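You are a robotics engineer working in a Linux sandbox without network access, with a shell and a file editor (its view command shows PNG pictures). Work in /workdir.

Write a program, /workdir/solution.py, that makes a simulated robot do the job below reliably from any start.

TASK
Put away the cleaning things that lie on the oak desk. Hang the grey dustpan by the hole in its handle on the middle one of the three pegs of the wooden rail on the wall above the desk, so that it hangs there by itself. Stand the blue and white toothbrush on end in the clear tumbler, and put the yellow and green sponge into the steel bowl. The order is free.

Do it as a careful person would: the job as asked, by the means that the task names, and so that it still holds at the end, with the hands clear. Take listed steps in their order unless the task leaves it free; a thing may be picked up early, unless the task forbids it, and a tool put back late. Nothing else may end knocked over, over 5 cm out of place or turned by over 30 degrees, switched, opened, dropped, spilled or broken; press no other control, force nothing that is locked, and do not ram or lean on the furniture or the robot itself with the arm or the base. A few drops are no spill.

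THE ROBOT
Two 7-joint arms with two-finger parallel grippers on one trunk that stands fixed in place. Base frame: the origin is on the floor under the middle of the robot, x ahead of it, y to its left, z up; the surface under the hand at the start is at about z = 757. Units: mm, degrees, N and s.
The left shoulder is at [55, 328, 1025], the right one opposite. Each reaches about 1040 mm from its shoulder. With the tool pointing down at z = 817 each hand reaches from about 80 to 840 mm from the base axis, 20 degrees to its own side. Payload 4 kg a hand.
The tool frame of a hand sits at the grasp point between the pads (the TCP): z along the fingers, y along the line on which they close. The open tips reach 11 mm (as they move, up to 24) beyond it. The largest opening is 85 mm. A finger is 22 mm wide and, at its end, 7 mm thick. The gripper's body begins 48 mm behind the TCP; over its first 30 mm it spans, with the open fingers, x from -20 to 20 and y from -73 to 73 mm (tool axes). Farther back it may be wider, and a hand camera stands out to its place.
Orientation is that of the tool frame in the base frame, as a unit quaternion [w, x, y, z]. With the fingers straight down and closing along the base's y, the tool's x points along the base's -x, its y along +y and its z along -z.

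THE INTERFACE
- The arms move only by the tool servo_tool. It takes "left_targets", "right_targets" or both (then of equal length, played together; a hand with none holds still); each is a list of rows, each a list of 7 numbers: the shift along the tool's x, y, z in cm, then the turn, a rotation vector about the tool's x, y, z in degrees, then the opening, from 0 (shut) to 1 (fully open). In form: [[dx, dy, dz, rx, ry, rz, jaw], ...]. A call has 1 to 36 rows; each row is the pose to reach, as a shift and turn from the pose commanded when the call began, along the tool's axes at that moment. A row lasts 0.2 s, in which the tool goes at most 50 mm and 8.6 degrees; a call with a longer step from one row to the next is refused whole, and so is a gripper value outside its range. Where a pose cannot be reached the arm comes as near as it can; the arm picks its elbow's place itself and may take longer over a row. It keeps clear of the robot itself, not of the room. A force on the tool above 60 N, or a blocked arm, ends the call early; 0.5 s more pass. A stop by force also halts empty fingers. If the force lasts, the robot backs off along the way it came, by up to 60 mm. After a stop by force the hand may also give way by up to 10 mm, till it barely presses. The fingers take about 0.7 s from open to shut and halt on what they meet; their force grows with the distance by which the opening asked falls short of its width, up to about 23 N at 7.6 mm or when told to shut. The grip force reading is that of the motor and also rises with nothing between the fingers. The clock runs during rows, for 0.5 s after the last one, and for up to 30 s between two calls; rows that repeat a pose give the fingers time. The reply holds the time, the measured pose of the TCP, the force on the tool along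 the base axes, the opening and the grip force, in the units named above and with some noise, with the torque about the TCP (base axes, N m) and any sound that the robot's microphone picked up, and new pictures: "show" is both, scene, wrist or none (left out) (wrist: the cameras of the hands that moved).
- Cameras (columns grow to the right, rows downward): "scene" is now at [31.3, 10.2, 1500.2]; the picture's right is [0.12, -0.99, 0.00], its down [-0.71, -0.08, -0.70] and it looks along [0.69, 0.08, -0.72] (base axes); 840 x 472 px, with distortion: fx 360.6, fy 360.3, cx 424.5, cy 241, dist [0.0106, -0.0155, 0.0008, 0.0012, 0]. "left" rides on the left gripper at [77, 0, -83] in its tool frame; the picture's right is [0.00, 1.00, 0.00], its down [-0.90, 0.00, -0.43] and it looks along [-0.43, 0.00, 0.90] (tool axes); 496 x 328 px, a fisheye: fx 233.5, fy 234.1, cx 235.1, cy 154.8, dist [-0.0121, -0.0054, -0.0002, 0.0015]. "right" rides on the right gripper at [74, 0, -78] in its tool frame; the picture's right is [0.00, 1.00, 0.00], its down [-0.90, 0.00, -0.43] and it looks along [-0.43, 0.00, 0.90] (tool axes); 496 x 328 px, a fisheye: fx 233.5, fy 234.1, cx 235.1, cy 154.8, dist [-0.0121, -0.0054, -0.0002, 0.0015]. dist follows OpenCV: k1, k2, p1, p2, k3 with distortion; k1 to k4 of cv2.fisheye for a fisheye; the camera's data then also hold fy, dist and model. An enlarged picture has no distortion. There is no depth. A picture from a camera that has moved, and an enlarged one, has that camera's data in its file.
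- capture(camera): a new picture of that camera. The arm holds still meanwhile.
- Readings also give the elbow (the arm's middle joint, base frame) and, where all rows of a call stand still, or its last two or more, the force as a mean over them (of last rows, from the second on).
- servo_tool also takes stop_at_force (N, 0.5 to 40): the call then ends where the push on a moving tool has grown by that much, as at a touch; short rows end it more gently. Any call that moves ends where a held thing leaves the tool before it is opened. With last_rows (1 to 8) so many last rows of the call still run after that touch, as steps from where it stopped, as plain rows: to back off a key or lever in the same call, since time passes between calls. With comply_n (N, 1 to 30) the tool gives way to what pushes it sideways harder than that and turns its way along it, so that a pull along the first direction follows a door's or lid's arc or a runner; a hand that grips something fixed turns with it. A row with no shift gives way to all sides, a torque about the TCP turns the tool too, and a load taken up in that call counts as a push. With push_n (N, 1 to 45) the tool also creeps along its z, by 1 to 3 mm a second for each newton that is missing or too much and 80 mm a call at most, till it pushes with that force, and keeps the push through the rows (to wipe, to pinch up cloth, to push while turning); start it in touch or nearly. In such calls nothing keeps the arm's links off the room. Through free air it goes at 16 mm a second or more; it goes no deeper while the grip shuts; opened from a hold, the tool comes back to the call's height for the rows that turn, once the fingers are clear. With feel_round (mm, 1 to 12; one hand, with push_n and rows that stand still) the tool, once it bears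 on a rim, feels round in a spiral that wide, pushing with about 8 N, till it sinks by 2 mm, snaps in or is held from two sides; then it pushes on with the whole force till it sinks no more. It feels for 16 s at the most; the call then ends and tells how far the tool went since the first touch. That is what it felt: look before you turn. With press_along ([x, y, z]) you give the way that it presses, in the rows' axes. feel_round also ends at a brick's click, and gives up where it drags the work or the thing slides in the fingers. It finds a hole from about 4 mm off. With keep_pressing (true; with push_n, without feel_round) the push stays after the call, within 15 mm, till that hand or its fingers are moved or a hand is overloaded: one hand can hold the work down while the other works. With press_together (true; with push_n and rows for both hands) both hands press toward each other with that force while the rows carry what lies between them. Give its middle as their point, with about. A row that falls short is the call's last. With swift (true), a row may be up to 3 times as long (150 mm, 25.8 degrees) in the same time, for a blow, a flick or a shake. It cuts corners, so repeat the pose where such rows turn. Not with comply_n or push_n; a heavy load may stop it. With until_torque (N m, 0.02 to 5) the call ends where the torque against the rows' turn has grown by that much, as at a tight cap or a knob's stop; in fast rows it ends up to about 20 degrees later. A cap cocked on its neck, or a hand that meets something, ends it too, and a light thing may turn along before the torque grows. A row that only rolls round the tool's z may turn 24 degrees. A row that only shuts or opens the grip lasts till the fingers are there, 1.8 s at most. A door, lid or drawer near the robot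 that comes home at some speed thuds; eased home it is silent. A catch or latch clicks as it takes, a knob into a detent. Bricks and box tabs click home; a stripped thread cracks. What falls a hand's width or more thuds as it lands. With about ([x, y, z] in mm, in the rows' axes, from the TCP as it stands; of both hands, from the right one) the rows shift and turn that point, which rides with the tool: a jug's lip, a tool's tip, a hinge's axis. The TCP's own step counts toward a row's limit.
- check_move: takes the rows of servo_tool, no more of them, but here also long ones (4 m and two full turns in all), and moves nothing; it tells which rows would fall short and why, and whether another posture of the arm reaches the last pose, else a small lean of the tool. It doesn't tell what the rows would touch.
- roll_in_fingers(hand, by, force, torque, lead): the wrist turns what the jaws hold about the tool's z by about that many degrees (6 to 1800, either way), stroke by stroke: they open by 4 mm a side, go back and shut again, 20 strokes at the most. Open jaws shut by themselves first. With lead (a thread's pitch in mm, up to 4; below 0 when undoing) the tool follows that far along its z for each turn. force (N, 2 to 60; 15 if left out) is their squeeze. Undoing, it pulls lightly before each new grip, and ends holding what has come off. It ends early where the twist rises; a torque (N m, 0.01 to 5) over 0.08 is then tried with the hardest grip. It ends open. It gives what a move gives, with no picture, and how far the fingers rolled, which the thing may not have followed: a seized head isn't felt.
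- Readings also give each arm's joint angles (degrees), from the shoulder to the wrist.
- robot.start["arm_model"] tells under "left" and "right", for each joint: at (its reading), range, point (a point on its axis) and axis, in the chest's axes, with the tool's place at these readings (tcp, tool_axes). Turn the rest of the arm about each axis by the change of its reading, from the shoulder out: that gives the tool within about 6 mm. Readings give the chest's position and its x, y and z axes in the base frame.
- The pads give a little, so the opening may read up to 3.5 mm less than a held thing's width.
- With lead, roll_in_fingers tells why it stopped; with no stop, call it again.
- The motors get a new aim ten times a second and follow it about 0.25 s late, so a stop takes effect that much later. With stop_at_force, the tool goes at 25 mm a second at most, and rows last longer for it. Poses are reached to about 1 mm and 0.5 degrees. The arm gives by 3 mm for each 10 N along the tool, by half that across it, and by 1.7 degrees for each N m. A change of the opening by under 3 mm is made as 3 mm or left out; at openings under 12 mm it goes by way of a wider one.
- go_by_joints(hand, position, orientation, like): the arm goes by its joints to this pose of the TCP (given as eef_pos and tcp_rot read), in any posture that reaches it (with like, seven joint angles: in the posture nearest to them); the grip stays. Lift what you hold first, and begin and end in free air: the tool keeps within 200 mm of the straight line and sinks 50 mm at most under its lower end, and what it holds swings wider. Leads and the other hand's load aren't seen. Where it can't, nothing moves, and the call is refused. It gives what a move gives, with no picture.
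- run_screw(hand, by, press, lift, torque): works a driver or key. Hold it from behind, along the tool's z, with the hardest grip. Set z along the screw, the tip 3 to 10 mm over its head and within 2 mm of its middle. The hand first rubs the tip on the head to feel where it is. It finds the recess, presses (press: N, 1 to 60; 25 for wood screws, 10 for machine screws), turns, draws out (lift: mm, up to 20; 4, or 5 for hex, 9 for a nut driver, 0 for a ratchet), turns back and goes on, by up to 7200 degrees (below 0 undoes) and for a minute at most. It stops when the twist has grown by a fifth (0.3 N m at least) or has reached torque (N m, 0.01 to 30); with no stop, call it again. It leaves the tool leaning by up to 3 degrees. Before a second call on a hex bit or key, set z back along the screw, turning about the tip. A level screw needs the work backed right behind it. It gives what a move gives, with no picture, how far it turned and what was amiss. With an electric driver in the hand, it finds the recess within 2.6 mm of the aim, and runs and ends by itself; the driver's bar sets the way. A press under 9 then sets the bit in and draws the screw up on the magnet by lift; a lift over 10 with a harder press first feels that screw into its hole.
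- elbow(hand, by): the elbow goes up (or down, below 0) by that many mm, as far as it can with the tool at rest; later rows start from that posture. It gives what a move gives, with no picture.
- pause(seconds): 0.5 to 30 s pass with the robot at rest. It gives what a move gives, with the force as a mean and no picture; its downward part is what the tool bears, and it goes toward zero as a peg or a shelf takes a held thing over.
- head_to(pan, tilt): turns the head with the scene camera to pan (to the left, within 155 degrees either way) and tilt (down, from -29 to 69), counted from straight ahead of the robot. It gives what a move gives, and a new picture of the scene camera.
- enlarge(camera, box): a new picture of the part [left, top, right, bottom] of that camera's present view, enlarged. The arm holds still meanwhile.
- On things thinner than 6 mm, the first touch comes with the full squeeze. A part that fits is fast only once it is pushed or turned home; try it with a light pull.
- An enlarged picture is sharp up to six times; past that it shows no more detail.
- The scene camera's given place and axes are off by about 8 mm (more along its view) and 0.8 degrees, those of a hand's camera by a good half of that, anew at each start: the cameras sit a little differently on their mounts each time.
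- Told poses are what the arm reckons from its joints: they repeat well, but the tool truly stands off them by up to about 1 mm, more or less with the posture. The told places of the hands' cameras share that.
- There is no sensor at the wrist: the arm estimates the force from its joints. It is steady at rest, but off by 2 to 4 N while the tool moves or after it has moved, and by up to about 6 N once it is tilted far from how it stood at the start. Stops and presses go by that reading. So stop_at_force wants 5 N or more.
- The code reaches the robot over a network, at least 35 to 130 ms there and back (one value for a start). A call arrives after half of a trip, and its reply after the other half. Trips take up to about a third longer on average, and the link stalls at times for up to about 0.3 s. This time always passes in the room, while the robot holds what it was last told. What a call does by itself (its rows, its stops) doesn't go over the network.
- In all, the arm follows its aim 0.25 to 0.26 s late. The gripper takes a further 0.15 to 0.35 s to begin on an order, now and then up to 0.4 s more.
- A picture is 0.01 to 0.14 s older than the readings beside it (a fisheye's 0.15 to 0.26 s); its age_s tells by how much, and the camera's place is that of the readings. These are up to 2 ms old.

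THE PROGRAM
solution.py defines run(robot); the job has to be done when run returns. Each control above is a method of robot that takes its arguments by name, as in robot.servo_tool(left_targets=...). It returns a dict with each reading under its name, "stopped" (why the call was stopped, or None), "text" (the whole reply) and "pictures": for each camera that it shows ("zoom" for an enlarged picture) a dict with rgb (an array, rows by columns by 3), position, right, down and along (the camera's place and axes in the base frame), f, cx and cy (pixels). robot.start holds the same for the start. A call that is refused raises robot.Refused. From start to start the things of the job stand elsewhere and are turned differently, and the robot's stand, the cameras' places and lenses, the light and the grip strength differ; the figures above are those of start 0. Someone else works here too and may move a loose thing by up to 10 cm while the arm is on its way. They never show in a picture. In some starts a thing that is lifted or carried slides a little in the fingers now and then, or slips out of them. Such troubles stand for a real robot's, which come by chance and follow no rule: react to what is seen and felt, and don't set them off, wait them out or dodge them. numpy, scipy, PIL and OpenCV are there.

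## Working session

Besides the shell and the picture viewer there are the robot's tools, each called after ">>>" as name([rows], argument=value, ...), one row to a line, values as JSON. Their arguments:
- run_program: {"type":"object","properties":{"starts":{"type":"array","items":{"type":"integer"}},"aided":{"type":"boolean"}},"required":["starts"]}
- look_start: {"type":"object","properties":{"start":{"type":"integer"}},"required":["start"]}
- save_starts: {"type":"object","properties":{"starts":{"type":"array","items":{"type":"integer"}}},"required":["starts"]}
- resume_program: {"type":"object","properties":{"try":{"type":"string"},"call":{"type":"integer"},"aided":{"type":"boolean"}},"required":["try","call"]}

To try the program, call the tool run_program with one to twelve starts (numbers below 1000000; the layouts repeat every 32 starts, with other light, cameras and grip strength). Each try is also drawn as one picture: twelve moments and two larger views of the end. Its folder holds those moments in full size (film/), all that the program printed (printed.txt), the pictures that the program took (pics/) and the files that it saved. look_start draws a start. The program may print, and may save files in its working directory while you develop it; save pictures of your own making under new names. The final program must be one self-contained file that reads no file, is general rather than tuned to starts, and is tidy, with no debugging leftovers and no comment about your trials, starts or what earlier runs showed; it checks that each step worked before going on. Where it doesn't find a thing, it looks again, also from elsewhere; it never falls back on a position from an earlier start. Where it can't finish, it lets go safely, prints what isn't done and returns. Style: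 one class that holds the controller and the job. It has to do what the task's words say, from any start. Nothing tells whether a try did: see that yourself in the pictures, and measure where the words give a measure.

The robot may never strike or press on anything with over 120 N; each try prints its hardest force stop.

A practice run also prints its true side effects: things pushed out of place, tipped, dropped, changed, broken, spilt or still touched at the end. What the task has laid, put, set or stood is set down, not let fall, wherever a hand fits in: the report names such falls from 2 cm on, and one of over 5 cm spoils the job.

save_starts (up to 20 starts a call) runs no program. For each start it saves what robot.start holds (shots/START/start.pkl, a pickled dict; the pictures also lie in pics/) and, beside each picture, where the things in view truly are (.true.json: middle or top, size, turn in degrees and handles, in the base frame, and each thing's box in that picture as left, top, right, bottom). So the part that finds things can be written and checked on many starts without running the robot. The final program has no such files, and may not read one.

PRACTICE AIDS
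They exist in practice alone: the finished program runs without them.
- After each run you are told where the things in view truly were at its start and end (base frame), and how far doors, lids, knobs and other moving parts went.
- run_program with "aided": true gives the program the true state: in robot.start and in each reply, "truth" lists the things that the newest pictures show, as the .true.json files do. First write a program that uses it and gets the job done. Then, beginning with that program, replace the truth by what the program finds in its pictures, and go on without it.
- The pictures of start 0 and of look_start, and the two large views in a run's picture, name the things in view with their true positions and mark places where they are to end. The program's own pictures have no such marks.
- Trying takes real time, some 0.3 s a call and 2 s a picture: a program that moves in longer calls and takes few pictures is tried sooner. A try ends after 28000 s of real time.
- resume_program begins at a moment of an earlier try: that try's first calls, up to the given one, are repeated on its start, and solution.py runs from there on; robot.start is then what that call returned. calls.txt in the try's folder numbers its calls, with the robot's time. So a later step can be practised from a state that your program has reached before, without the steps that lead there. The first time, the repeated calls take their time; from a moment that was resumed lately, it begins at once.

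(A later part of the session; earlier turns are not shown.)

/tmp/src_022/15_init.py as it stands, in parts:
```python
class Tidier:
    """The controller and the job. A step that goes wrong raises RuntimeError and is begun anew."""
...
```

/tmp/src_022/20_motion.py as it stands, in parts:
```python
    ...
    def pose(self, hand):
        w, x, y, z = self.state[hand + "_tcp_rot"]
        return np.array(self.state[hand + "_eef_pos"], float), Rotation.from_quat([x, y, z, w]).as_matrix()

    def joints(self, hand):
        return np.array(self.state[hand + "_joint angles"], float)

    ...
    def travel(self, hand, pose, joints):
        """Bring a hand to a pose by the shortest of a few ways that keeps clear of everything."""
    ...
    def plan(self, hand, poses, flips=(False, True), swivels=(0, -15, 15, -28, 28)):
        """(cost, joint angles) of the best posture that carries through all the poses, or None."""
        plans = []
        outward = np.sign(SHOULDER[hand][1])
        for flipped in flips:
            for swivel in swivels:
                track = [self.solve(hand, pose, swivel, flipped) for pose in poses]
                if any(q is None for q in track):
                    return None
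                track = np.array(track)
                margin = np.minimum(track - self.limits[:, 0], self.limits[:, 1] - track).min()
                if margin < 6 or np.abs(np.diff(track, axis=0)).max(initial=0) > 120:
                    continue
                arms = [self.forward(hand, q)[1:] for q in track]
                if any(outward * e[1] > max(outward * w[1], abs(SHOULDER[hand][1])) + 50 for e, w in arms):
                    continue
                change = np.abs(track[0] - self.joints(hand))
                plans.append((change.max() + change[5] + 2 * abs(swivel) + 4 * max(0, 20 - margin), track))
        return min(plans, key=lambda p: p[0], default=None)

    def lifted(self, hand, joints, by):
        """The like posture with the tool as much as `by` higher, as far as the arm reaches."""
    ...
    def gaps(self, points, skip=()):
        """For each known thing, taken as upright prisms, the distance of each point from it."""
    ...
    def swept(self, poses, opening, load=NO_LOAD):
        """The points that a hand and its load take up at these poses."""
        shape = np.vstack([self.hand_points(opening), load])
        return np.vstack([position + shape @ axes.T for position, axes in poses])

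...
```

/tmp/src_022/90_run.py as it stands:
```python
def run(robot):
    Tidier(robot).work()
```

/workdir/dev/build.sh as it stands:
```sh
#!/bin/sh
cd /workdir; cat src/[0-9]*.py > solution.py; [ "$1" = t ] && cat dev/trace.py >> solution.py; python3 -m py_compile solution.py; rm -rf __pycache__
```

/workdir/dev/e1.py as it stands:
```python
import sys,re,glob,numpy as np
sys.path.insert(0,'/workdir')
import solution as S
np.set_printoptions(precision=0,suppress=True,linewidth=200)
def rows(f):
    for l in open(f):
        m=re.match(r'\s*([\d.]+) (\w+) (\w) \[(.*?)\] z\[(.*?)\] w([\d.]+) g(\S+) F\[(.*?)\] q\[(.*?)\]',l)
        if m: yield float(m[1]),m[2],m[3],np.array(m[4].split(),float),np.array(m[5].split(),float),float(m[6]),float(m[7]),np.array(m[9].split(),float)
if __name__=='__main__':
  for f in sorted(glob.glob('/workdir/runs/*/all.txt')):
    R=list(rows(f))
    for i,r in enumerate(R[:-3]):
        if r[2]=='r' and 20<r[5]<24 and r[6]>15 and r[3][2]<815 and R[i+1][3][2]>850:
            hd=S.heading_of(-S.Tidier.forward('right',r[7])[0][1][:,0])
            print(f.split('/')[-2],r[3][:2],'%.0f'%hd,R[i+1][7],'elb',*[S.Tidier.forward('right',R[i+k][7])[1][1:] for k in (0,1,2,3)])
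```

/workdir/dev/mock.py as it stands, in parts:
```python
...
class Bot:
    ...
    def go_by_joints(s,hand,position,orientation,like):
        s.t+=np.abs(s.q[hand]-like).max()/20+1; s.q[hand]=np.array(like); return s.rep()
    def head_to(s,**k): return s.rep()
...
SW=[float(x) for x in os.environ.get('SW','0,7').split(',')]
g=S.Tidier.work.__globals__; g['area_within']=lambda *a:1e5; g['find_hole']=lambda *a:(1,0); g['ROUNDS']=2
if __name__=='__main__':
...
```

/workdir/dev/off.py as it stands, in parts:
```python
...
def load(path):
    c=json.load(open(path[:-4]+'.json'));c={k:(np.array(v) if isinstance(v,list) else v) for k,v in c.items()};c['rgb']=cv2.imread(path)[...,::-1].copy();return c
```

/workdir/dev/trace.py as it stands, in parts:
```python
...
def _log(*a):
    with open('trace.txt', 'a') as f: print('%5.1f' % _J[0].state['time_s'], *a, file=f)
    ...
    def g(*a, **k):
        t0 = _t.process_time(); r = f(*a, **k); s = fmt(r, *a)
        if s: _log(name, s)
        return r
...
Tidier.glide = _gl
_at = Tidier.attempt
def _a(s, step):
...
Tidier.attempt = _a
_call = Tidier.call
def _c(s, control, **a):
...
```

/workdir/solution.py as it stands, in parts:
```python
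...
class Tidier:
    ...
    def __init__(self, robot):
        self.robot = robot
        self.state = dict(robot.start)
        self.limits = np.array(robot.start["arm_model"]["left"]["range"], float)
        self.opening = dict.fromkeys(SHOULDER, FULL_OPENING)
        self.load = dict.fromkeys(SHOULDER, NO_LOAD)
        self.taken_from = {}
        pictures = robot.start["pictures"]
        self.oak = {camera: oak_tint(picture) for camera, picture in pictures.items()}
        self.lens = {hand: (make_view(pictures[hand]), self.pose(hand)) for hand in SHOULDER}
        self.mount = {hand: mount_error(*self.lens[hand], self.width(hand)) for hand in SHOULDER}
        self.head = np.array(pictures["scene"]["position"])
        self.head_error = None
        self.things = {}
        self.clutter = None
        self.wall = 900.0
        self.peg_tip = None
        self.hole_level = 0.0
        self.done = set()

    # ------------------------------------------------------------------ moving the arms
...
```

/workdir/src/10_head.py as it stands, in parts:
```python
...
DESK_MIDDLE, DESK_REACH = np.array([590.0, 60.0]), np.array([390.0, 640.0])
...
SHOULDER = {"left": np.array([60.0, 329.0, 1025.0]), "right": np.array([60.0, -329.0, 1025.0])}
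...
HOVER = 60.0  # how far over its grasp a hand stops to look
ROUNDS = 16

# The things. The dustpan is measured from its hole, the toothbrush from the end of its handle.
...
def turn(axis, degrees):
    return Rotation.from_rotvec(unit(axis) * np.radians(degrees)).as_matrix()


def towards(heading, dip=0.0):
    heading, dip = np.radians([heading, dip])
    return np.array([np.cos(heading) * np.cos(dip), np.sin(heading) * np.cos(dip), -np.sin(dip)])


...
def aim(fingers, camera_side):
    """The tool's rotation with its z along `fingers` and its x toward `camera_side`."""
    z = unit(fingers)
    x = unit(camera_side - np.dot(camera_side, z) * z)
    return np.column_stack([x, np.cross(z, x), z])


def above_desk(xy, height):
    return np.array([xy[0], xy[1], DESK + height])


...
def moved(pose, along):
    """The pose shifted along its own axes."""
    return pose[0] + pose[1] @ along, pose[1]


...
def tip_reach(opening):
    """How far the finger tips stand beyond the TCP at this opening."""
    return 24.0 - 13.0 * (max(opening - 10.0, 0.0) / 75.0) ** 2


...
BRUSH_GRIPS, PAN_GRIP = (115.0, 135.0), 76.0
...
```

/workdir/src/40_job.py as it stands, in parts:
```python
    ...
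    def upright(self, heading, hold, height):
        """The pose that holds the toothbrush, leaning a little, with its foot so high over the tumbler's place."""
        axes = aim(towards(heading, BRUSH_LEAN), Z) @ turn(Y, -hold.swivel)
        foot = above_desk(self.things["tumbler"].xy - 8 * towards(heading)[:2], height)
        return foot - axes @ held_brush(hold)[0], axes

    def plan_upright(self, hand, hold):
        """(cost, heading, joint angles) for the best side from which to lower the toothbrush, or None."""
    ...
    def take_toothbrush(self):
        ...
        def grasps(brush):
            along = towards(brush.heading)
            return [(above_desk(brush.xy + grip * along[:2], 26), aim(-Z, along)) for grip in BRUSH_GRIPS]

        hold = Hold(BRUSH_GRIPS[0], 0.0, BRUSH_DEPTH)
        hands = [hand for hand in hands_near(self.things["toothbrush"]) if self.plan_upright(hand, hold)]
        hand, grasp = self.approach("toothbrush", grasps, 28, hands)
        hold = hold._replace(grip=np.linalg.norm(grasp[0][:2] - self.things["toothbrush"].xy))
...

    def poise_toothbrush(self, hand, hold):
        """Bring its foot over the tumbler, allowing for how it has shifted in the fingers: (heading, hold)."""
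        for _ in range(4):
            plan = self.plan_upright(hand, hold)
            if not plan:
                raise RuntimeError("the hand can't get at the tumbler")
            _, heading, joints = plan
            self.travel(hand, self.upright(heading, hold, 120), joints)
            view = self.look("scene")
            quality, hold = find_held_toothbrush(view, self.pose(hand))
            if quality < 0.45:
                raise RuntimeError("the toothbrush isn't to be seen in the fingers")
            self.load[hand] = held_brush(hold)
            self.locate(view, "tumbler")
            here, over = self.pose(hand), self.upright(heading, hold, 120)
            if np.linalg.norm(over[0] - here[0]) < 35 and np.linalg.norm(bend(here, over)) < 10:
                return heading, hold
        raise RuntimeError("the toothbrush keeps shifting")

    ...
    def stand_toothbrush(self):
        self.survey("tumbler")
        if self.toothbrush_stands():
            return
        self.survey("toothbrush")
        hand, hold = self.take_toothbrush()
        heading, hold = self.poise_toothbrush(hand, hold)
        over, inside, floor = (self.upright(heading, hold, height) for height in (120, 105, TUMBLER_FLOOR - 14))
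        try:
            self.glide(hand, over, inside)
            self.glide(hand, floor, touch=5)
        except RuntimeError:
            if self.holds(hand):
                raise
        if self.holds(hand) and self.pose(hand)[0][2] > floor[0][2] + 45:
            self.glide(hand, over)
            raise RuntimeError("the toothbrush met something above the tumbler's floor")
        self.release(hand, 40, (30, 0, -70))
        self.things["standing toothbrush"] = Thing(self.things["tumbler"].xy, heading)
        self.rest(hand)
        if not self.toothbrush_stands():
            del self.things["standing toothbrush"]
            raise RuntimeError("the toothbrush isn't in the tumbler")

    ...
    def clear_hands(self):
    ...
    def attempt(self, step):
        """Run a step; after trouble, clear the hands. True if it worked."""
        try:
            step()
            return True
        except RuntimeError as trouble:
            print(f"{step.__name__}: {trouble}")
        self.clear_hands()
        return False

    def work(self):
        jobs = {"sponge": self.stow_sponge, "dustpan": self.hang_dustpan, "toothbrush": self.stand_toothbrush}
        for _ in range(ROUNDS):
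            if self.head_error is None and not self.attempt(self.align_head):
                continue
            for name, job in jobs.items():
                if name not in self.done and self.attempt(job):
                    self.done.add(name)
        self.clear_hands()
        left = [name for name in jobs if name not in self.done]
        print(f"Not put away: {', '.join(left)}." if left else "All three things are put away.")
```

```bash
cd /workdir/runs && grep -v "area\|bowl H" 023_start39/trace.txt | sed -n 8,60p; awk '$1>105 && $1<170' 023_start39/all.txt | grep -v head_to; echo; awk '$1>150 && $1<265' 023_start71/all.txt | grep -v head_to | cut -c1-150
```

```text
 66.9 rail 0.96 [ 965.1 -250.7 1222.9]
 73.0 tip [ 898.8 -248.5 1229.1] 0.12
 99.3 hole 0.32 [ 3.  -0.4  4.7]
 99.3 dustp h 0.83 [483.5 101.1] 0.0
107.3 grip r [559.2 101.2 805.7] w22.0 f27
107.3 hole 0.40 [76.1  1.2  0.2]
124.7 after trouble
142.7 tooth h 0.86 [380.1 261.6] 59.0
153.0 grip l [439.7 360.8 781.6] w10.4 f26
169.4 after trouble
170.6 tooth H 0.58 [747.4 231.5] -45.1
181.0 hole 0.37 [0.6 0.2 3.8]
181.0 dustp h 0.81 [489.8 271.6] -8.1
189.7 grip l [565.1 261.3 805.4] w21.6 f27
195.0 release l [465.  221.1 805.3] w 21.6
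204.9 hole 0.34 [ 1.1 -0.2  3.6]
204.9 dustp h 0.83 [387.9 222.2] 0.0
212.8 grip r [463.7 222.3 805.4] w21.6 f27
212.8 hole 0.43 [75.7  0.3 -0.4]
238.3 after trouble
239.5 tooth H 0.48 [731.2 208.1] -37.4
244.1 tooth H 0.50 [732.9 208.3] -38.1
244.1 after trouble
247.5 tooth H 0.49 [732.9 208.3] -38.1
261.8 hole 0.12 [ 0.9 -0.2  0.6]
261.8 dustp h 0.78 [679.1 430.4] -101.1
270.1 grip l [665.  355.1 804.9] w22.3 f26
273.7 release l [685.9 295.3 806.5] w 21.6
280.8 hole 0.38 [ 3.4  0.  -5.2]
280.8 dustp h 0.81 [636.7 355. ] -50.6
289.4 grip l [685.4 296.4 804.7] w22.0 f27
300.7 release l [445.1 235.5 805.6] w 21.6
319.0 hole 0.36 [1.4 0.2 4.2]
319.0 dustp h 0.83 [367.7 236.8] 0.0
327.5 grip r [443.9 236.2 804.8] w21.6 f27
327.5 hole 0.44 [76.7  0.4 -1.3]
346.2 hole 0.83 [72.7 -1.1  3.5]
348.1   peg err [0.7 0.3 1. ] False [0.9, -0.7, -2.8]
351.5   peg err [-0.3  0.1 -0.2] False [1.7, -0.3, -2.7]
351.5 hole 0.97 [72.  -1.   2.7]
353.0 release r [ 925.1 -249.7 1152.2] w 22.0
358.9 hole 0.97 [74.5  1.  -4.2]
376.2 after trouble
381.0 after trouble
387.3 after trouble
393.4 after trouble
399.6 after trouble
405.7 after trouble
411.9 after trouble
418.1 after trouble
424.3 after trouble
430.5 after trouble
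436.7 after trouble
105.8 servo r [559.2 101.2 804.9] z[-0.  0. -1.] w55.1 g0 F[0.1, -1.5, 1.8] q[ 54  64  36  52 146 -73 -24] 
107.3 servo r [559.2 101.2 805.7] z[-0.  0. -1.] w22.0 g27 F[0.0, -0.9, 0.9] q[ 54  63  36  52 146 -73 -24] 
107.3 enlarge right
113.0 servo r [559.  101.5 890.7] z[-0.   0.9 -0.4] w22.0 g27 F[-2.5, -3.2, -3.6] q[ 15  54  -3  90  94 -59  49] 
114.7 servo r [559.1 100.8 993.1] z[-0.   1.  -0.2] w0.0 g22 F[-2.0, -1.8, -2.3] q[  9  50  -8  91  90 -67  50] stopped in row 5 (right hand): the held thing left the tool;
116.3 go_by r [ 560.   100.9 1072.8] z[-0.   1.  -0.2] w0.0 g22 F[-2.6, -3.0, -2.6] q[  5  43 -15  88  97 -64  38] 
119.6 go_by r [ 490.8  -55.4 1010.5] z[-0.1  0.5 -0.9] w0.0 g21 F[-0.5, -2.4, 0.9] q[ 37  28  36  89 131 -77  -3] 
123.0 go_by r [ 399.7 -310.2 1130. ] z[ 0.  0. -1.] w0.0 g22 F[-0.2, -1.2, 0.7] q[ 77  15  95  89 165 -92 -42] 
124.7 servo r [ 399.8 -310.2 1130. ] z[ 0.  0. -1.] w85.0 g0 F[-0.1, -1.6, 0.7] q[ 77  15  95  89 165 -92 -42] 
142.7 go_by l [435.1 359.1 842.6] z[-0. -0. -1.] w85.3 g0 F[2.0, 0.0, 0.1] q[ -4  26   0 116   0  38 -54] 
142.7 capture left
145.8 servo l [435.3 359.2 842.8] z[-0. -0. -1.] w28.4 g0 F[1.1, -0.3, 0.1] q[ -4  26   0 116   0  38 -54] 
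147.1 servo l [439.5 360.  830.9] z[ 0. -0. -1.] w28.4 g0 F[0.6, 0.5, 0.9] q[ -5  28   0 117   0  35 -54] 
149.5 servo l [439.  360.5 786.4] z[-0.  0. -1.] w28.4 g0 F[0.6, -0.2, -0.1] q[ -4  34   1 119   0  28 -54] 
151.3 servo l [439.6 360.5 781. ] z[ 0.  0. -1.] w28.4 g0 F[-0.8, 0.3, 5.8] q[ -4  35   1 119  -1  27 -54] 
153.0 servo l [439.7 360.8 781.6] z[ 0.  0. -1.] w10.4 g26 F[-1.2, 0.4, 8.8] q[ -4  34   1 119   0  27 -54] 
155.0 servo l [439.  359.8 840.2] z[-0. -0. -1.] w10.4 g27 F[0.0, -0.4, -0.8] q[ -4  27   1 116  -1  38 -54] 
156.8 go_by l [438.8 359.9 920.4] z[-0. -0. -1.] w10.4 g27 F[0.3, 0.3, 0.1] q[ -3  18   2 110  -1  52 -54] 
160.9 go_by l [743.4 181.4 982.9] z[ 0.8 -0.2 -0.6] w0.0 g22 F[-0.7, 0.3, -0.9] q[  9  32  -1 101  45  -8 -46] stopped (left hand): the held thing left the tool; the comma
164.3 go_by l [ 630.1  471.2 1045. ] z[ 0.5  0.3 -0.8] w0.0 g22 F[-0.8, 0.2, 0.0] q[ -7  20   0  92  23  41 -12] 
167.6 go_by l [ 399.7  470.1 1130.3] z[ 0. -0. -1.] w0.0 g22 F[0.9, 0.4, 0.9] q[-23   7  -1  83   0  90  22] 
169.4 servo l [ 400.   470.  1130.1] z[ 0. -0. -1.] w85.0 g0 F[1.3, 0.5, 0.6] q[-23   7  -1  83   0  90  22] 

152.7 servo l [434.  357.6 843. ] z[-0.  0. -1.] w28.3 g0 F[-1.2, 0.3, 0.6] q[ -4  26   0 116   0  38 -56] 
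153.8 servo l [438.3 360.  831.1] z[ 0. -0. -1.] w28.3 g0 F[1.3, 0.4, 0.3] q[ -5  28  -1 117   0  35 -54] 
156.2 servo l [438.  361.2 786.1] z[ 0. -0. -1.] w28.3 g0 F[-0.1, -0.5, 0.5] q[ -5  34   0 119   0  28 -54] 
158.0 servo l [437.6 360.7 780.4] z[-0. -0. -1.] w28.7 g1 F[-0.4, 0.6, 5.3] q[ -5  35   0 119   0  26 -54] 
159.3 servo l [437.9 361.1 781. ] z[ 0.  0. -1.] w10.5 g33 F[-1.0, 0.1, 7.7] q[ -5  35   0 119   0  27 -54] 
161.0 servo l [438.2 359.9 835.2] z[ 0. -0. -1.] w0.0 g26 F[0.0, -0.1, -0.5] q[ -5  27   0 116   0  36 -54] stopped in row 7 (left hand): the held thi
164.4 go_by l [ 399.5  469.8 1130.2] z[ 0. -0. -1.] w0.0 g26 F[-0.9, -1.2, 1.0] q[-23   7   0  83   0  89  -7] 
166.2 servo l [ 400.4  469.9 1129.8] z[ 0. -0. -1.] w84.7 g0 F[0.1, -1.1, -0.4] q[-23   7   0  83   0  90  -7] 
167.6 servo r [ 399.5 -309.8 1130.5] z[ 0.  0. -1.] w84.7 g0 F[0.6, 0.0, -0.1] q[10  3  7 88  0 89 -2] 
177.2 go_by l [435.  361.7 843.1] z[ 0.  0. -1.] w84.7 g0 F[0.1, -0.4, 0.4] q[ -5  26   0 116   0  37 -54] 
177.2 capture left
180.1 servo l [435.3 361.8 843.4] z[ 0. -0. -1.] w28.3 g0 F[0.1, -0.4, 0.3] q[ -5  26   0 116   0  37 -54] 
181.2 servo l [440.2 365.3 830.4] z[-0. -0. -1.] w28.3 g0 F[0.8, -0.4, -0.3] q[ -6  28   0 116   0  36 -53] 
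183.6 servo l [439.7 365.8 786.2] z[-0. -0. -1.] w28.3 g0 F[-0.3, -0.5, -0.6] q[ -6  34   0 118   0  28 -53] 
185.3 servo l [440.9 366.  780.2] z[ 0.  0. -1.] w28.3 g1 F[-0.9, 0.1, 6.7] q[ -6  35   0 118   0  27 -53] 
186.5 servo l [440.2 366.6 780.9] z[-0.  0. -1.] w10.5 g33 F[-2.4, 1.5, 7.3] q[ -6  35   0 118   0  27 -53] 
188.7 servo l [440.5 364.1 840.7] z[ 0.  0. -1.] w0.0 g26 F[-1.5, -0.6, 0.5] q[ -5  27   0 116   0  38 -53] stopped in row 7 (left hand): the held thi
192.2 go_by l [ 400.1  470.3 1129.9] z[ 0. -0. -1.] w0.0 g27 F[-0.8, 0.5, -0.2] q[-23   7   0  83   0  90  -7] 
193.9 servo l [ 399.8  470.3 1130.2] z[ 0. -0. -1.] w85.0 g0 F[-0.6, 0.7, -0.2] q[-23   7   0  83   0  90  -7] 
203.7 go_by l [434.1 357.5 842.7] z[-0. -0. -1.] w85.0 g0 F[-2.3, -0.9, -0.2] q[ -3  26   2 117  -1  37 -55] 
203.7 capture left
206.6 servo l [434.3 357.7 842.9] z[ 0. -0. -1.] w28.3 g0 F[-2.3, -1.0, -0.2] q[ -3  26   2 117  -1  37 -55] 
207.8 servo l [438.  361.3 831.1] z[-0. -0. -1.] w28.3 g0 F[0.0, -0.5, -0.7] q[ -4  28   2 117  -1  36 -54] 
210.1 servo l [438.2 360.4 785.7] z[-0. -0. -1.] w28.3 g0 F[-0.2, 0.5, 0.8] q[ -4  34   2 119  -2  28 -53] 
211.9 servo l [438.9 360.5 780.2] z[-0. -0. -1.] w28.7 g0 F[-0.8, -0.4, 6.3] q[ -4  35   2 119  -2  27 -53] 
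213.6 servo l [438.7 360.9 780.9] z[ 0.  0. -1.] w10.5 g33 F[-0.1, 0.0, 7.9] q[ -4  35   2 119  -2  27 -53] 
215.6 servo l [438.8 359.6 841.1] z[ 0.  0. -1.] w10.5 g32 F[0.3, -0.4, -0.7] q[ -3  27   2 116  -2  37 -54] 
217.2 go_by l [438.  359.7 922.6] z[ 0.  0. -1.] w10.5 g33 F[0.3, 0.3, -0.5] q[ -4  18   0 110   0  52 -55] 
221.2 go_by l [744.6 176.6 985.2] z[ 0.8 -0.3 -0.6] w10.5 g33 F[0.3, 0.0, 0.2] q[  9  32  -1 101  45 -10 -47] 
223.2 go_by l [746.9 117.  995.8] z[ 0.7 -0.4 -0.6] w0.0 g25 F[-0.4, -0.6, 0.7] q[  5  34 -10  97  60 -11 -53] stopped (left hand): the held thing lef
226.5 go_by l [ 656.   473.3 1058.5] z[ 0.5  0.3 -0.8] w0.0 g24 F[0.4, 0.3, -1.3] q[-10  21  -6  90  30  40 -15] 
229.8 go_by l [ 400.1  470.4 1130.2] z[ 0.  0. -1.] w0.0 g24 F[-0.2, 0.5, 0.1] q[-24   7  -1  83   0  90  22] 
231.6 servo l [ 400.2  470.4 1130.2] z[-0. -0. -1.] w84.7 g0 F[-0.1, 0.4, 0.3] q[-24   7  -1  83   0  90  22] 
245.6 go_by l [700.8  92.8 843. ] z[-0. -0. -1.] w84.7 g0 F[-0.9, 0.4, 1.2] q[ 20  63  -1  38   1  79 165] 
245.6 capture left
248.3 servo l [700.8  92.8 843.1] z[-0. -0. -1.] w28.3 g0 F[-0.9, 0.5, 1.2] q[ 20  63  -1  38   1  79 165] 
249.4 servo l [700.4  91.7 831.2] z[ 0.  0. -1.] w28.3 g0 F[-0.1, -0.4, 0.4] q[ 20  64  -1  39   1  77 166] 
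251.8 servo l [700.2  91.  785.2] z[ 0. -0. -1.] w28.3 g0 F[0.6, 0.4, 0.1] q[ 20  66  -2  42   1  71 166] 
253.6 servo l [700.3  91.  779.9] z[ 0. -0. -1.] w28.3 g0 F[-2.6, 1.0, 6.3] q[ 20  67  -2  43   2  71 166] 
255.3 servo l [701.7  90.9 780.7] z[ 0. -0. -1.] w10.5 g33 F[-0.3, 1.6, 6.6] q[ 20  66  -2  43   2  70 166] 
257.3 servo l [699.4  91.7 838. ] z[-0. -0. -1.] w10.5 g32 F[0.2, 0.3, 0.3] q[ 19  64  -2  38   2  79 166] 
262.7 go_by l [ 451.9 -160.4 1072.7] z[-0.5 -0.8 -0.3] w10.5 g33 F[0.8, -2.5, -0.3] q[ 22  48  -3  70 -70  86 118] 
263.9 go_by l [ 452.2 -160.3  992.3] z[-0.5 -0.8 -0.3] w10.5 g33 F[1.6, -3.4, 0.0] q[ 21  54  -4  74 -70  83 127] 
263.9 capture scene
```

View /workdir/runs/023_start39/film.png

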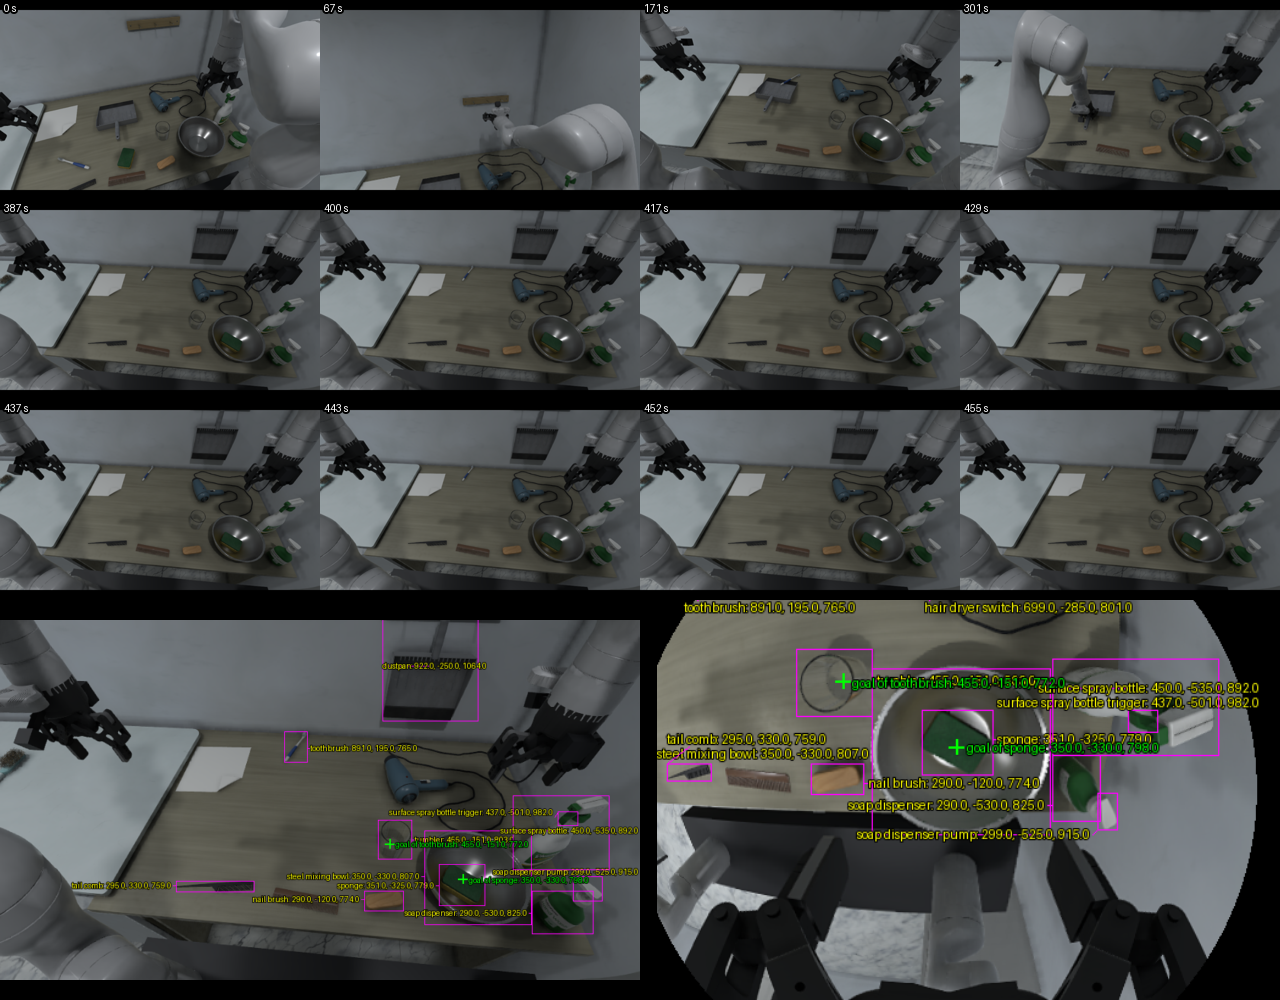

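```bash
cd /workdir/dev && cat > s1.py <<'E'
from e1 import *
tot={}
for f in sorted(glob.glob('/workdir/runs/0[12]*/all.txt')):
    R=list(rows(f)); run=f.split('/')[-2]
    for h in 'lr':
        Q=[r for r in R if r[2]==h]; t0=None
        for a,b in zip(Q,Q[1:]):
            if b[6]>5 and b[5]>5 and a[6]<3: t0=b[0]; w0=b[5]; kind='brush' if w0<16 else 'pan' if w0<28 else 'sponge'; tot[kind]=tot.get(kind,0)+1
            elif t0 and b[5]<2: print(run,'L%d'%(int(run[9:])%32),kind,'LOST %.1f..%.1f'%(a[0]-t0,b[0]-t0),b[3],'zz',a[4][2],b[4][2],'g',a[6]); t0=None
            elif t0 and b[6]>5 and abs(b[5]-a[5])>0.8: print(run,'L%d'%(int(run[9:])%32),kind,'width %.1f>%.1f at %.1f..%.1f'%(a[5],b[5],a[0]-t0,b[0]-t0),'zz',a[4][2],b[4][2],'g',a[6])
            elif b[6]<3: t0=None
print(tot)
E
python3 s1.py; cd ../runs; grep -c "left the tool" 01[234]*/printed.txt | grep -v ":0"
```

```text
019_start22 L22 brush LOST 0.0..1.9 [428. 243. 841.] zz -1.0 -1.0 g 41.0
019_start22 L22 brush LOST 2.0..4.4 [589. 228. 880.] zz -1.0 -0.9 g 41.0
019_start23 L23 brush LOST 2.0..7.3 [498. 186. 894.] zz -1.0 -0.8 g 37.0
021_start28 L28 sponge width 44.8>48.8 at 0.0..1.8 zz -1.0 -1.0 g 7.0
021_start28 L28 sponge width 48.8>44.4 at 1.8..3.2 zz -1.0 -1.0 g 6.0
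021_start35 L3 brush LOST 0.0..1.0 [373. 311. 811.] zz -1.0 -1.0 g 37.0
021_start35 L3 brush LOST 0.0..1.2 [371. 309. 811.] zz -1.0 -1.0 g 37.0
021_start35 L3 brush LOST 0.0..1.1 [372. 308. 812.] zz -1.0 -1.0 g 37.0
021_start35 L3 brush LOST 12.4..16.9 [568.  -2. 877.] zz -0.3 -0.3 g 37.0
021_start39 L7 pan LOST 5.7..8.5 [ 566.  102. 1047.] zz -0.4 -0.2 g 27.0
022_start67 L3 sponge width 43.2>42.4 at 0.0..1.9 zz -1.0 -1.0 g 9.0
022_start69 L5 brush width 10.9>8.8 at 1.9..3.7 zz -1.0 -1.0 g 43.0
022_start71 L7 pan LOST 5.5..11.6 [ 621.   50. 1151.] zz -0.4 -0.2 g 33.0
023_start39 L7 brush LOST 3.8..7.9 [743. 181. 983.] zz -1.0 -0.6 g 27.0
023_start39 L7 pan LOST 5.7..7.4 [559. 101. 993.] zz -0.4 -0.2 g 27.0
023_start39 L7 pan LOST 5.7..12.4 [ 565.  124. 1157.] zz -0.4 -0.2 g 27.0
023_start69 L5 brush LOST 0.0..2.1 [332. 386. 840.] zz -1.0 -1.0 g 43.0
023_start71 L7 brush LOST 0.0..1.7 [438. 360. 835.] zz -1.0 -1.0 g 33.0
023_start71 L7 brush LOST 0.0..2.2 [440. 364. 841.] zz -1.0 -1.0 g 33.0
023_start71 L7 brush LOST 7.6..9.6 [747. 117. 996.] zz -0.6 -0.6 g 33.0
{'brush': 53, 'pan': 73, 'sponge': 36}
012_start6/printed.txt:1
014_start10/printed.txt:5
014_start13/printed.txt:4
014_start5/printed.txt:2
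```

```bash
cd /workdir && python3 - <<'E'
def sub(f,a,b):
    s=open(f).read(); assert s.count(a)==1,(f,a,s.count(a))
    open(f,'w').write(s.replace(a,b))
H,M,J='src/10_head.py','src/20_motion.py','src/40_job.py'
sub(H,'ROUNDS = 16\n','ROUNDS, TRIES = 5, 3  # rounds through the jobs, and tries at each in a round\n')
sub(M,'''                change = np.abs(track[0] - self.joints(hand))
                plans.append((change.max() + change[5] + 2 * abs(swivel) + 4 * max(0, 20 - margin), track))
''','''                change = np.abs(track[0] - self.joints(hand))
                swings_load = len(self.load[hand]) > 0 and flipped != (self.joints(hand)[5] < 0)
                cost = change.max() + change[5] + 2 * abs(swivel) + 4 * max(0, 20 - margin) + 400 * swings_load
                plans.append((cost, track))
''')
sub(J,'''            along = towards(brush.heading)
            return [(above_desk(brush.xy + grip * along[:2], 26), aim(-Z, along)) for grip in BRUSH_GRIPS]
''','''            along = towards(brush.heading)
            tips = [brush.xy + grip * along[:2] for grip in BRUSH_GRIPS]
            lean = 16 if min(np.linalg.norm(tips[0] - shoulder[:2]) for shoulder in SHOULDER.values()) > 690 else 0
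            axes = turn(Y, -lean) @ aim(-Z, along)
            return [moved((above_desk(tip, 2 + lean / 5), axes), -tip_reach(0) * Z) for tip in tips]
''')
sub(J,'''    def poise_toothbrush(self, hand, hold):
''','''    def erect_toothbrush(self, hand, hold):
        """Turn it upright low over the open desk, where it could be picked up again if it fell."""
        plan = self.plan_upright(hand, hold)
        if plan:
            position, axes = self.upright(plan[1], hold, 70)
            midway = np.r_[(self.pose(hand)[0][:2] + DESK_MIDDLE) / 2, position[2]], axes
            plan = self.plan(hand, [midway], flips=[plan[2][5] < 0])
            if plan and self.gaps(self.swept([midway], 12, self.load[hand])).min() > 30:
                self.travel(hand, midway, plan[1][0])

    def poise_toothbrush(self, hand, hold):
''')
sub(J,'''        heading, hold = self.poise_toothbrush''','''        self.erect_toothbrush(hand, hold)
        heading, hold = self.poise_toothbrush''')
sub(J,'''        """Run a step; after trouble, clear the hands. True if it worked."""
        try:
            step()
            return True
        except RuntimeError as trouble:
            print(f"{step.__name__}: {trouble}")
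        self.clear_hands()
        return False
''','''        """Run a step; after trouble, clear the hands and begin it anew. True once it has worked."""
        for _ in range(TRIES):
            try:
                step()
                return True
            except RuntimeError as trouble:
                print(f"{step.__name__}: {trouble}")
            self.clear_hands()
        return False
''')
s=open('dev/trace.py').read()
a=s.index('_at = Tidier.attempt'); b=s.index('_call = Tidier.call')
s=s[:a]+'''_ch = Tidier.clear_hands
def _a(s):
    _log('clear hands'); print('  at', s.state['time_s']); _ch(s)
Tidier.clear_hands = _a
'''+s[b:]
open('dev/trace.py','w').write(s)
s=open('dev/mock.py').read()
s=s.replace("        s.t+=np.abs(s.q[hand]-like).max()/20+1;","        if s.cur=='toothbrush' and s.f[hand]: s.log.append('%s'%np.round(position).astype(int))\n        s.t+=np.abs(s.q[hand]-like).max()/20+1;")
s=s.replace("g['ROUNDS']=2","g['ROUNDS']=1; g['TRIES']=1")
open('dev/mock.py','w').write(s)
E
dev/build.sh; cd dev; (python3 mock.py $(seq 0 15) > /tmp/m0.txt 2>&1 & python3 mock.py $(seq 16 31) > /tmp/m1.txt 2>&1; wait); cat /tmp/m0.txt /tmp/m1.txt | tr -d '\n' | sed 's/All three things are put away.//g; s/\([0-9]\+\)    t/\n\1 t/g; s/sr dl drag[^s]*s dr//g; s/  */ /g' | cut -c1-200
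```

```text
0 t176 (115, 105, 59) tr [387 283 923] [ 488 171 1023] [488 171 943] [ 488 171 1023] [487 5 993]
1 t180 (115, -120, 62) tl [501 411 923] [503 298 888] [546 235 943] [ 546 235 1023] [ 507 -103 993]
2 t161 (115, -120, 46) tl [378 351 923] [ 484 205 1023] [484 205 943] [ 484 205 1023] [394 -47 993]
3 t171 (135, -105, 80) tl [394 309 923] [492 185 962] [ 492 185 1042] [ 563 -5 1012]
4 t170 (115, -120, 45) tl [466 416 923] [495 294 890] [528 238 943] [ 528 238 1023] [388 -26 993]
5 t148 (115, -120, 49) sr dr tl [332 387 923] [ 461 224 1023] [461 224 943] [ 461 224 1023] [392 -94 993]
6 t165 (115, -120, 58) tl [463 435 923] [ 527 247 1023] [527 247 943] [ 527 247 1023] [498 -52 993]
7 t146 (115, -120, 59) sr dr tl [438 357 923] [514 209 943] [ 514 209 1023] [ 452 -157 993]
8 t157 (115, -105, 62) tl [441 164 923] [ 515 112 1023] [515 112 943] [ 515 112 1023] [506 -11 993]
9 t177 (115, -90, 63) tl [440 325 923] [515 192 943] [ 515 192 1023] [586 11 993]
10 t190 (115, -105, 67) tl [482 410 923] [463 293 892] [536 235 943] [ 536 235 1023] [544 -34 993]
11 t186 (115, -120, 53) tl [478 478 923] [495 349 889] [534 269 943] [ 534 269 1023] [477 -32 993]
12 t171 (115, -105, 66) tl [424 538 923] [439 390 893] [507 299 943] [ 507 299 1023] [544 41 993]
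13 t163 (115, -120, 44) tl [454 495 923] [522 277 943] [390 -42 993]
14 t171 (115, -120, 43) tl [379 281 923] [ 485 171 1023] [485 171 943] [ 485 171 1023] [390 -40 993]
15 t176 (115, -120, 57) tl [495 416 923] [499 302 888] [543 238 943] [ 543 238 1023] [508 -29 993]
16 t171 (115, 105, 66) tr [435 220 923] [ 512 140 1023] [512 140 943] [ 512 140 1023] [526 12 993]
17 t182 (115, -105, 69) tl [564 489 923] [537 351 888] [577 274 943] [ 577 274 1023] [571 -14 993]
18 t163 (115, -120, 46) tl [406 358 923] [ 498 209 1023] [498 209 943] [ 498 209 1023] [407 -48 993]
19 t163 (115, -105, 68) sr dr tl [406 359 923] [498 209 943] [ 498 209 1023] [551 -66 993]
20 t168 (115, -105, 65) tl [473 405 923] [ 532 232 1023] [532 232 943] [ 532 232 1023] [521 7 993]
21 t169 (115, -120, 52) tl [ 516 301 1023] [516 301 943] [ 516 301 1023] [475 30 993]
22 t187 (115, -105, 70) tl [399 326 923] [495 193 943] [ 495 193 1023] [566 -74 993]
23 t169 (115, -105, 62) tl [ 553 227 1023] [553 227 943] [ 553 227 1023] [499 -9 993]
24 t170 (115, -120, 62) tl [443 294 923] [ 516 177 1023] [516 177 943] [ 516 177 1023] [534 -66 993]
25 t177 (115, -120, 44) tl [ 498 162 1023] [498 162 943] [ 498 162 1023] [408 -19 993]
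26 t169 (115, 120, 47) tr [460 256 883] [ 525 158 1023] [525 158 943] [ 525 158 1023] [442 -43 993]
27 t183 (115, -120, 51) tl [472 390 923] [531 225 943] [ 531 225 1023] [458 -18 993]
28 t173 (135, -120, 65) tl [455 492 923] [523 276 962] [ 523 276 1042] [ 485 -23 1012]
29 t160 (115, -120, 47) tl [396 324 923] [ 493 192 1023] [493 192 943] [ 493 192 1023] [433 16 993]
30 t155 (115, -105, 66) sr dr tl [384 338 923] [487 199 943] [ 487 199 1023] [532 -34 993]
31 t177 (115, -105, 67) tl [451 463 923] [447 333 893] [520 261 943] [ 520 261 1023] [529 -61 993]
```

```bash
cd /workdir && sed -i 's/self.upright(plan\[1\], hold, 70)/self.upright(plan[1], hold, 135)/; s/Turn it upright low over the open desk/Turn it upright over the open desk/' src/40_job.py && dev/build.sh; cd dev; (python3 mock.py $(seq 0 15) > /tmp/m0.txt 2>&1 & python3 mock.py $(seq 16 31) > /tmp/m1.txt 2>&1; wait); cat /tmp/m0.txt /tmp/m1.txt | tr -d '\n' | sed 's/All three things are put away.//g; s/\([0-9]\+\)    t/\n\1 t/g; s/sr dl drag[^s]*s dr//g; s/  */ /g' | cut -c1-200
```

```text
0 t173 (115, 105, 59) tr [387 283 923] [ 488 171 1008] [487 5 993]
1 t177 (115, -120, 62) tl [501 411 923] [ 546 235 1008] [ 507 -103 993]
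2 t158 (115, -120, 46) tl [378 351 923] [ 484 205 1008] [394 -47 993]
3 t168 (135, -105, 80) tl [ 492 185 1027] [ 563 -5 1012]
4 t167 (115, -120, 45) tl [466 416 923] [ 528 238 1008] [388 -26 993]
5 t145 (115, -135, 43) sr dr tl [332 387 923] [ 461 224 1008] [390 -93 993]
6 t163 (115, -120, 58) tl [463 435 923] [ 527 247 1008] [498 -52 993]
7 t145 (115, -120, 59) sr dr tl [438 357 923] [ 514 209 1008] [ 452 -157 993]
8 t154 (115, -105, 62) tl [441 164 923] [ 515 112 1008] [506 -11 993]
9 t175 (115, -105, 70) tl [440 325 923] [ 515 192 1008] [584 11 993]
10 t188 (115, -105, 67) tl [482 410 923] [ 536 235 1008] [544 -34 993]
11 t183 (115, -120, 53) tl [478 478 923] [ 534 269 1008] [477 -32 993]
12 t168 (115, -105, 66) tl [424 538 923] [ 507 299 1008] [544 41 993]
13 t159 (115, -120, 44) tl [ 390 -42 1073] [390 -42 993]
14 t169 (115, -120, 43) tl [379 281 923] [ 485 171 1008] [390 -40 993]
15 t173 (115, -120, 57) tl [495 416 923] [ 543 238 1008] [508 -29 993]
16 t169 (115, 105, 66) tr [435 220 923] [ 512 140 1008] [526 12 993]
17 t180 (115, -105, 69) tl [564 489 923] [ 577 274 1008] [571 -14 993]
18 t161 (115, -120, 46) tl [406 358 923] [ 498 209 1008] [407 -48 993]
19 t161 (115, -105, 68) sr dr tl [406 359 923] [ 498 209 1008] [551 -66 993]
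20 t165 (115, -105, 65) tl [473 405 923] [ 532 232 1008] [521 7 993]
21 t168 (115, -120, 52) tl [442 541 923] [ 516 301 1008] [475 30 993]
22 t185 (115, -105, 70) tl [399 326 923] [ 495 193 1008] [566 -74 993]
23 t167 (115, -120, 56) tl [515 395 923] [ 553 227 1008] [498 -9 993]
24 t167 (115, -120, 62) tl [443 294 923] [ 516 177 1008] [534 -66 993]
25 t176 (115, -120, 44) tl [406 264 923] [ 498 162 1008] [408 -19 993]
26 t166 (115, 120, 47) tr [460 256 883] [ 525 158 1008] [442 -43 993]
27 t182 (115, -120, 51) tl [472 390 923] [ 531 225 1008] [458 -18 993]
28 t172 (135, -120, 65) tl [455 492 923] [ 523 276 1027] [ 485 -23 1012]
29 t157 (115, -120, 47) tl [396 324 923] [ 493 192 1008] [433 16 993]
30 t153 (115, -105, 66) sr dr tl [384 338 923] [ 487 199 1008] [532 -34 993]
31 t174 (115, -120, 62) tl [451 463 923] [ 520 261 1008] [528 -61 993]
```

```bash
cd /workdir && dev/build.sh t && python3 - <<'E'
s=open('solution.py').read()
s=s.replace("> 690 else 0","> 0 else 0")
s=s.replace("        self.done = set()\n","        self.done = {'sponge', 'dustpan'}\n")
open('solution.py','w').write(s)
E
grep -n "> 0 else 0" solution.py
```

```text
1005:            lean = 16 if min(np.linalg.norm(tips[0] - shoulder[:2]) for shoulder in SHOULDER.values()) > 0 else 0
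```

>>> run_program(starts=[1,13,5])

```text
start 1: the program ran to its end; ended at 105 s after 48 calls; force stops 0; side effects: none; picture: runs/024_start1/film.png
truly, at the start (base frame, mm): dustpan middle [692.0, 150.0, 789.0], turned 0.0 degrees; middle peg top [982.0, -200.0, 1226.0], turned -90.0 degrees; toothbrush middle [490.0, 394.0, 765.0], turned 56.0 degrees; tumbler middle [510.0, -97.0, 803.0], turned 10.0 degrees; sponge middle [420.0, 70.0, 773.0]; steel mixing bowl middle [400.0, -280.0, 807.0], turned -90.0 degrees; surface spray bottle trigger middle [487.0, -451.0, 982.0], turned to -0.0 degrees (shut 0.0, open 20.0); soap dispenser pump middle [349.0, -475.0, 915.0], slid to -0.0 (shut 0.0, open 13.0); surface spray bottle middle [500.0, -485.0, 892.0], turned -70.0 degrees; soap dispenser middle [340.0, -480.0, 825.0], turned -150.0 degrees; tail comb middle [345.0, 380.0, 759.0], turned -82.0 degrees; comb middle [330.0, 130.0, 759.0], turned -96.0 degrees; nail brush middle [340.0, -70.0, 774.0], turned -78.0 degrees
truly, at the end (base frame, mm): dustpan middle [692.0, 150.0, 789.0], turned 0.0 degrees; toothbrush middle [504.0, -121.0, 848.0], turned -102.0 degrees; tumbler middle [510.0, -97.0, 803.0], turned 10.0 degrees; sponge middle [420.0, 70.0, 773.0]; steel mixing bowl middle [400.0, -280.0, 807.0], turned -90.0 degrees; surface spray bottle trigger middle [487.0, -451.0, 982.0], turned to -0.0 degrees (shut 0.0, open 20.0); soap dispenser pump middle [349.0, -475.0, 915.0], slid to -0.0 (shut 0.0, open 13.0); surface spray bottle middle [500.0, -485.0, 892.0], turned -70.0 degrees; soap dispenser middle [340.0, -480.0, 825.0], turned -150.0 degrees; tail comb middle [345.0, 380.0, 759.0], turned -82.0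 degrees; nail brush middle [340.0, -70.0, 774.0], turned -78.0 degrees
truly, parts that move: surface spray bottle trigger turns from 0 (shut) to 20 (open) degrees: -0 at the start, -0 to -0 on the way, -0 at the end; soap dispenser pump slides from 0 (shut) to 13 (open) mm: -0 at the start, -0 to -0 on the way, -0 at the end; hair dryer switch slides from 0 (shut) to 20 (open) mm: -0 at the start, -0 to -0 on the way, -0 at the end
stand_toothbrush: the fingers missed the toothbrush
  at 37.5
  at 100.8
All three things are put away.

start 13: the program ran to its end; ended at 129 s after 60 calls; force stops 0; side effects: none; picture: runs/024_start13/film.png
truly, at the start (base frame, mm): dustpan middle [642.0, 200.0, 789.0], turned 0.0 degrees; middle peg top [932.0, -150.0, 1226.0], turned -90.0 degrees; toothbrush middle [434.0, 498.0, 765.0], turned -10.0 degrees; tumbler middle [393.0, -36.0, 803.0], turned 164.0 degrees; sponge middle [394.0, 124.0, 773.0]; steel mixing bowl middle [313.0, -223.0, 807.0], turned -179.0 degrees; surface spray bottle trigger middle [437.0, -401.0, 982.0], turned to -0.0 degrees (shut 0.0, open 20.0); soap dispenser pump middle [299.0, -425.0, 915.0], slid to -0.0 (shut 0.0, open 13.0); surface spray bottle middle [450.0, -435.0, 892.0], turned -70.0 degrees; soap dispenser middle [290.0, -430.0, 825.0], turned -150.0 degrees; tail comb middle [295.0, 430.0, 759.0], turned -82.0 degrees; comb middle [280.0, 180.0, 759.0], turned -96.0 degrees
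truly, at the end (base frame, mm): dustpan middle [642.0, 200.0, 789.0], turned 0.0 degrees; middle peg top [932.0, -150.0, 1226.0], turned -90.0 degrees; toothbrush middle [379.0, -56.0, 847.0], turned -119.0 degrees; tumbler middle [393.0, -36.0, 803.0], turned 164.0 degrees; sponge middle [394.0, 124.0, 773.0]; steel mixing bowl middle [313.0, -223.0, 807.0], turned -179.0 degrees; surface spray bottle trigger middle [437.0, -401.0, 982.0], turned to -0.0 degrees (shut 0.0, open 20.0); soap dispenser pump middle [299.0, -425.0, 915.0], slid to -0.0 (shut 0.0, open 13.0); surface spray bottle middle [450.0, -435.0, 892.0], turned -70.0 degrees; soap dispenser middle [290.0, -430.0, 825.0], turned -150.0 degrees; tail comb middle [295.0, 430.0, 759.0], turned -82.0 degrees
truly, parts that move: surface spray bottle trigger turns from 0 (shut) to 20 (open) degrees: -0 at the start, -0 to -0 on the way, -0 at the end; soap dispenser pump slides from 0 (shut) to 13 (open) mm: -0 at the start, -0 to -0 on the way, -0 at the end; hair dryer switch slides from 0 (shut) to 20 (open) mm: -0 at the start, -0 to -0 on the way, -0 at the end
stand_toothbrush: the fingers missed the toothbrush
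  at 38.4
stand_toothbrush: stopped in row 7 (left hand): the held thing left the tool; the commanded pose is now the measured one
  at 67.5
  at 123.9
All three things are put away.

start 5: the program ran to its end; ended at 185 s after 85 calls; force stops 0; side effects: none; picture: runs/024_start5/film.png
truly, at the start (base frame, mm): dustpan middle [642.0, 150.0, 789.0], turned 0.0 degrees; middle peg top [932.0, -200.0, 1226.0], turned -90.0 degrees; toothbrush middle [332.0, 407.0, 765.0], turned -89.0 degrees; tumbler middle [395.0, -88.0, 803.0], turned 4.0 degrees; sponge middle [401.0, 66.0, 773.0]; steel mixing bowl middle [350.0, -280.0, 807.0], turned -90.0 degrees; surface spray bottle trigger middle [437.0, -451.0, 982.0], turned to -0.0 degrees (shut 0.0, open 20.0); soap dispenser pump middle [299.0, -475.0, 915.0], slid to -0.0 (shut 0.0, open 13.0); surface spray bottle middle [450.0, -485.0, 892.0], turned -70.0 degrees; soap dispenser middle [290.0, -480.0, 825.0], turned -150.0 degrees; tail comb middle [295.0, 380.0, 759.0], turned -82.0 degrees; comb middle [280.0, 130.0, 759.0], turned -96.0 degrees; nail brush middle [290.0, -70.0, 774.0], turned -78.0 degrees
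truly, at the end (base frame, mm): dustpan middle [642.0, 150.0, 789.0], turned 0.0 degrees; toothbrush middle [377.0, -63.0, 842.0], turned 124.0 degrees; tumbler middle [395.0, -88.0, 803.0], turned 4.0 degrees; sponge middle [401.0, 66.0, 773.0]; steel mixing bowl middle [350.0, -280.0, 807.0], turned -90.0 degrees; surface spray bottle trigger middle [437.0, -451.0, 982.0], turned to -0.0 degrees (shut 0.0, open 20.0); soap dispenser pump middle [299.0, -475.0, 915.0], slid to -0.0 (shut 0.0, open 13.0); surface spray bottle middle [450.0, -485.0, 892.0], turned -70.0 degrees; soap dispenser middle [290.0, -480.0, 825.0], turned -150.0 degrees; tail comb middle [294.0, 381.0, 759.0], turned -83.0 degrees; nail brush middle [290.0, -70.0, 774.0], turned -78.0 degrees
truly, parts that move: surface spray bottle trigger turns from 0 (shut) to 20 (open) degrees: -0 at the start, -0 to -0 on the way, -0 at the end; soap dispenser pump slides from 0 (shut) to 13 (open) mm: -0 at the start, -0 to -0 on the way, -0 at the end; hair dryer switch slides from 0 (shut) to 20 (open) mm: -0 at the start, -0 to -0 on the way, -0 at the end
stand_toothbrush: stopped in row 6 (right hand): the held thing left the tool; the commanded pose is now the measured one
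  at 49.0
stand_toothbrush: stopped in row 3 (right hand): the held thing left the tool; the commanded pose is now the measured one
  at 77.3
stand_toothbrush: stopped (right hand): the held thing left the tool; the commanded pose is now the measured one
  at 121.0
  at 179.7
All three things are put away.
```

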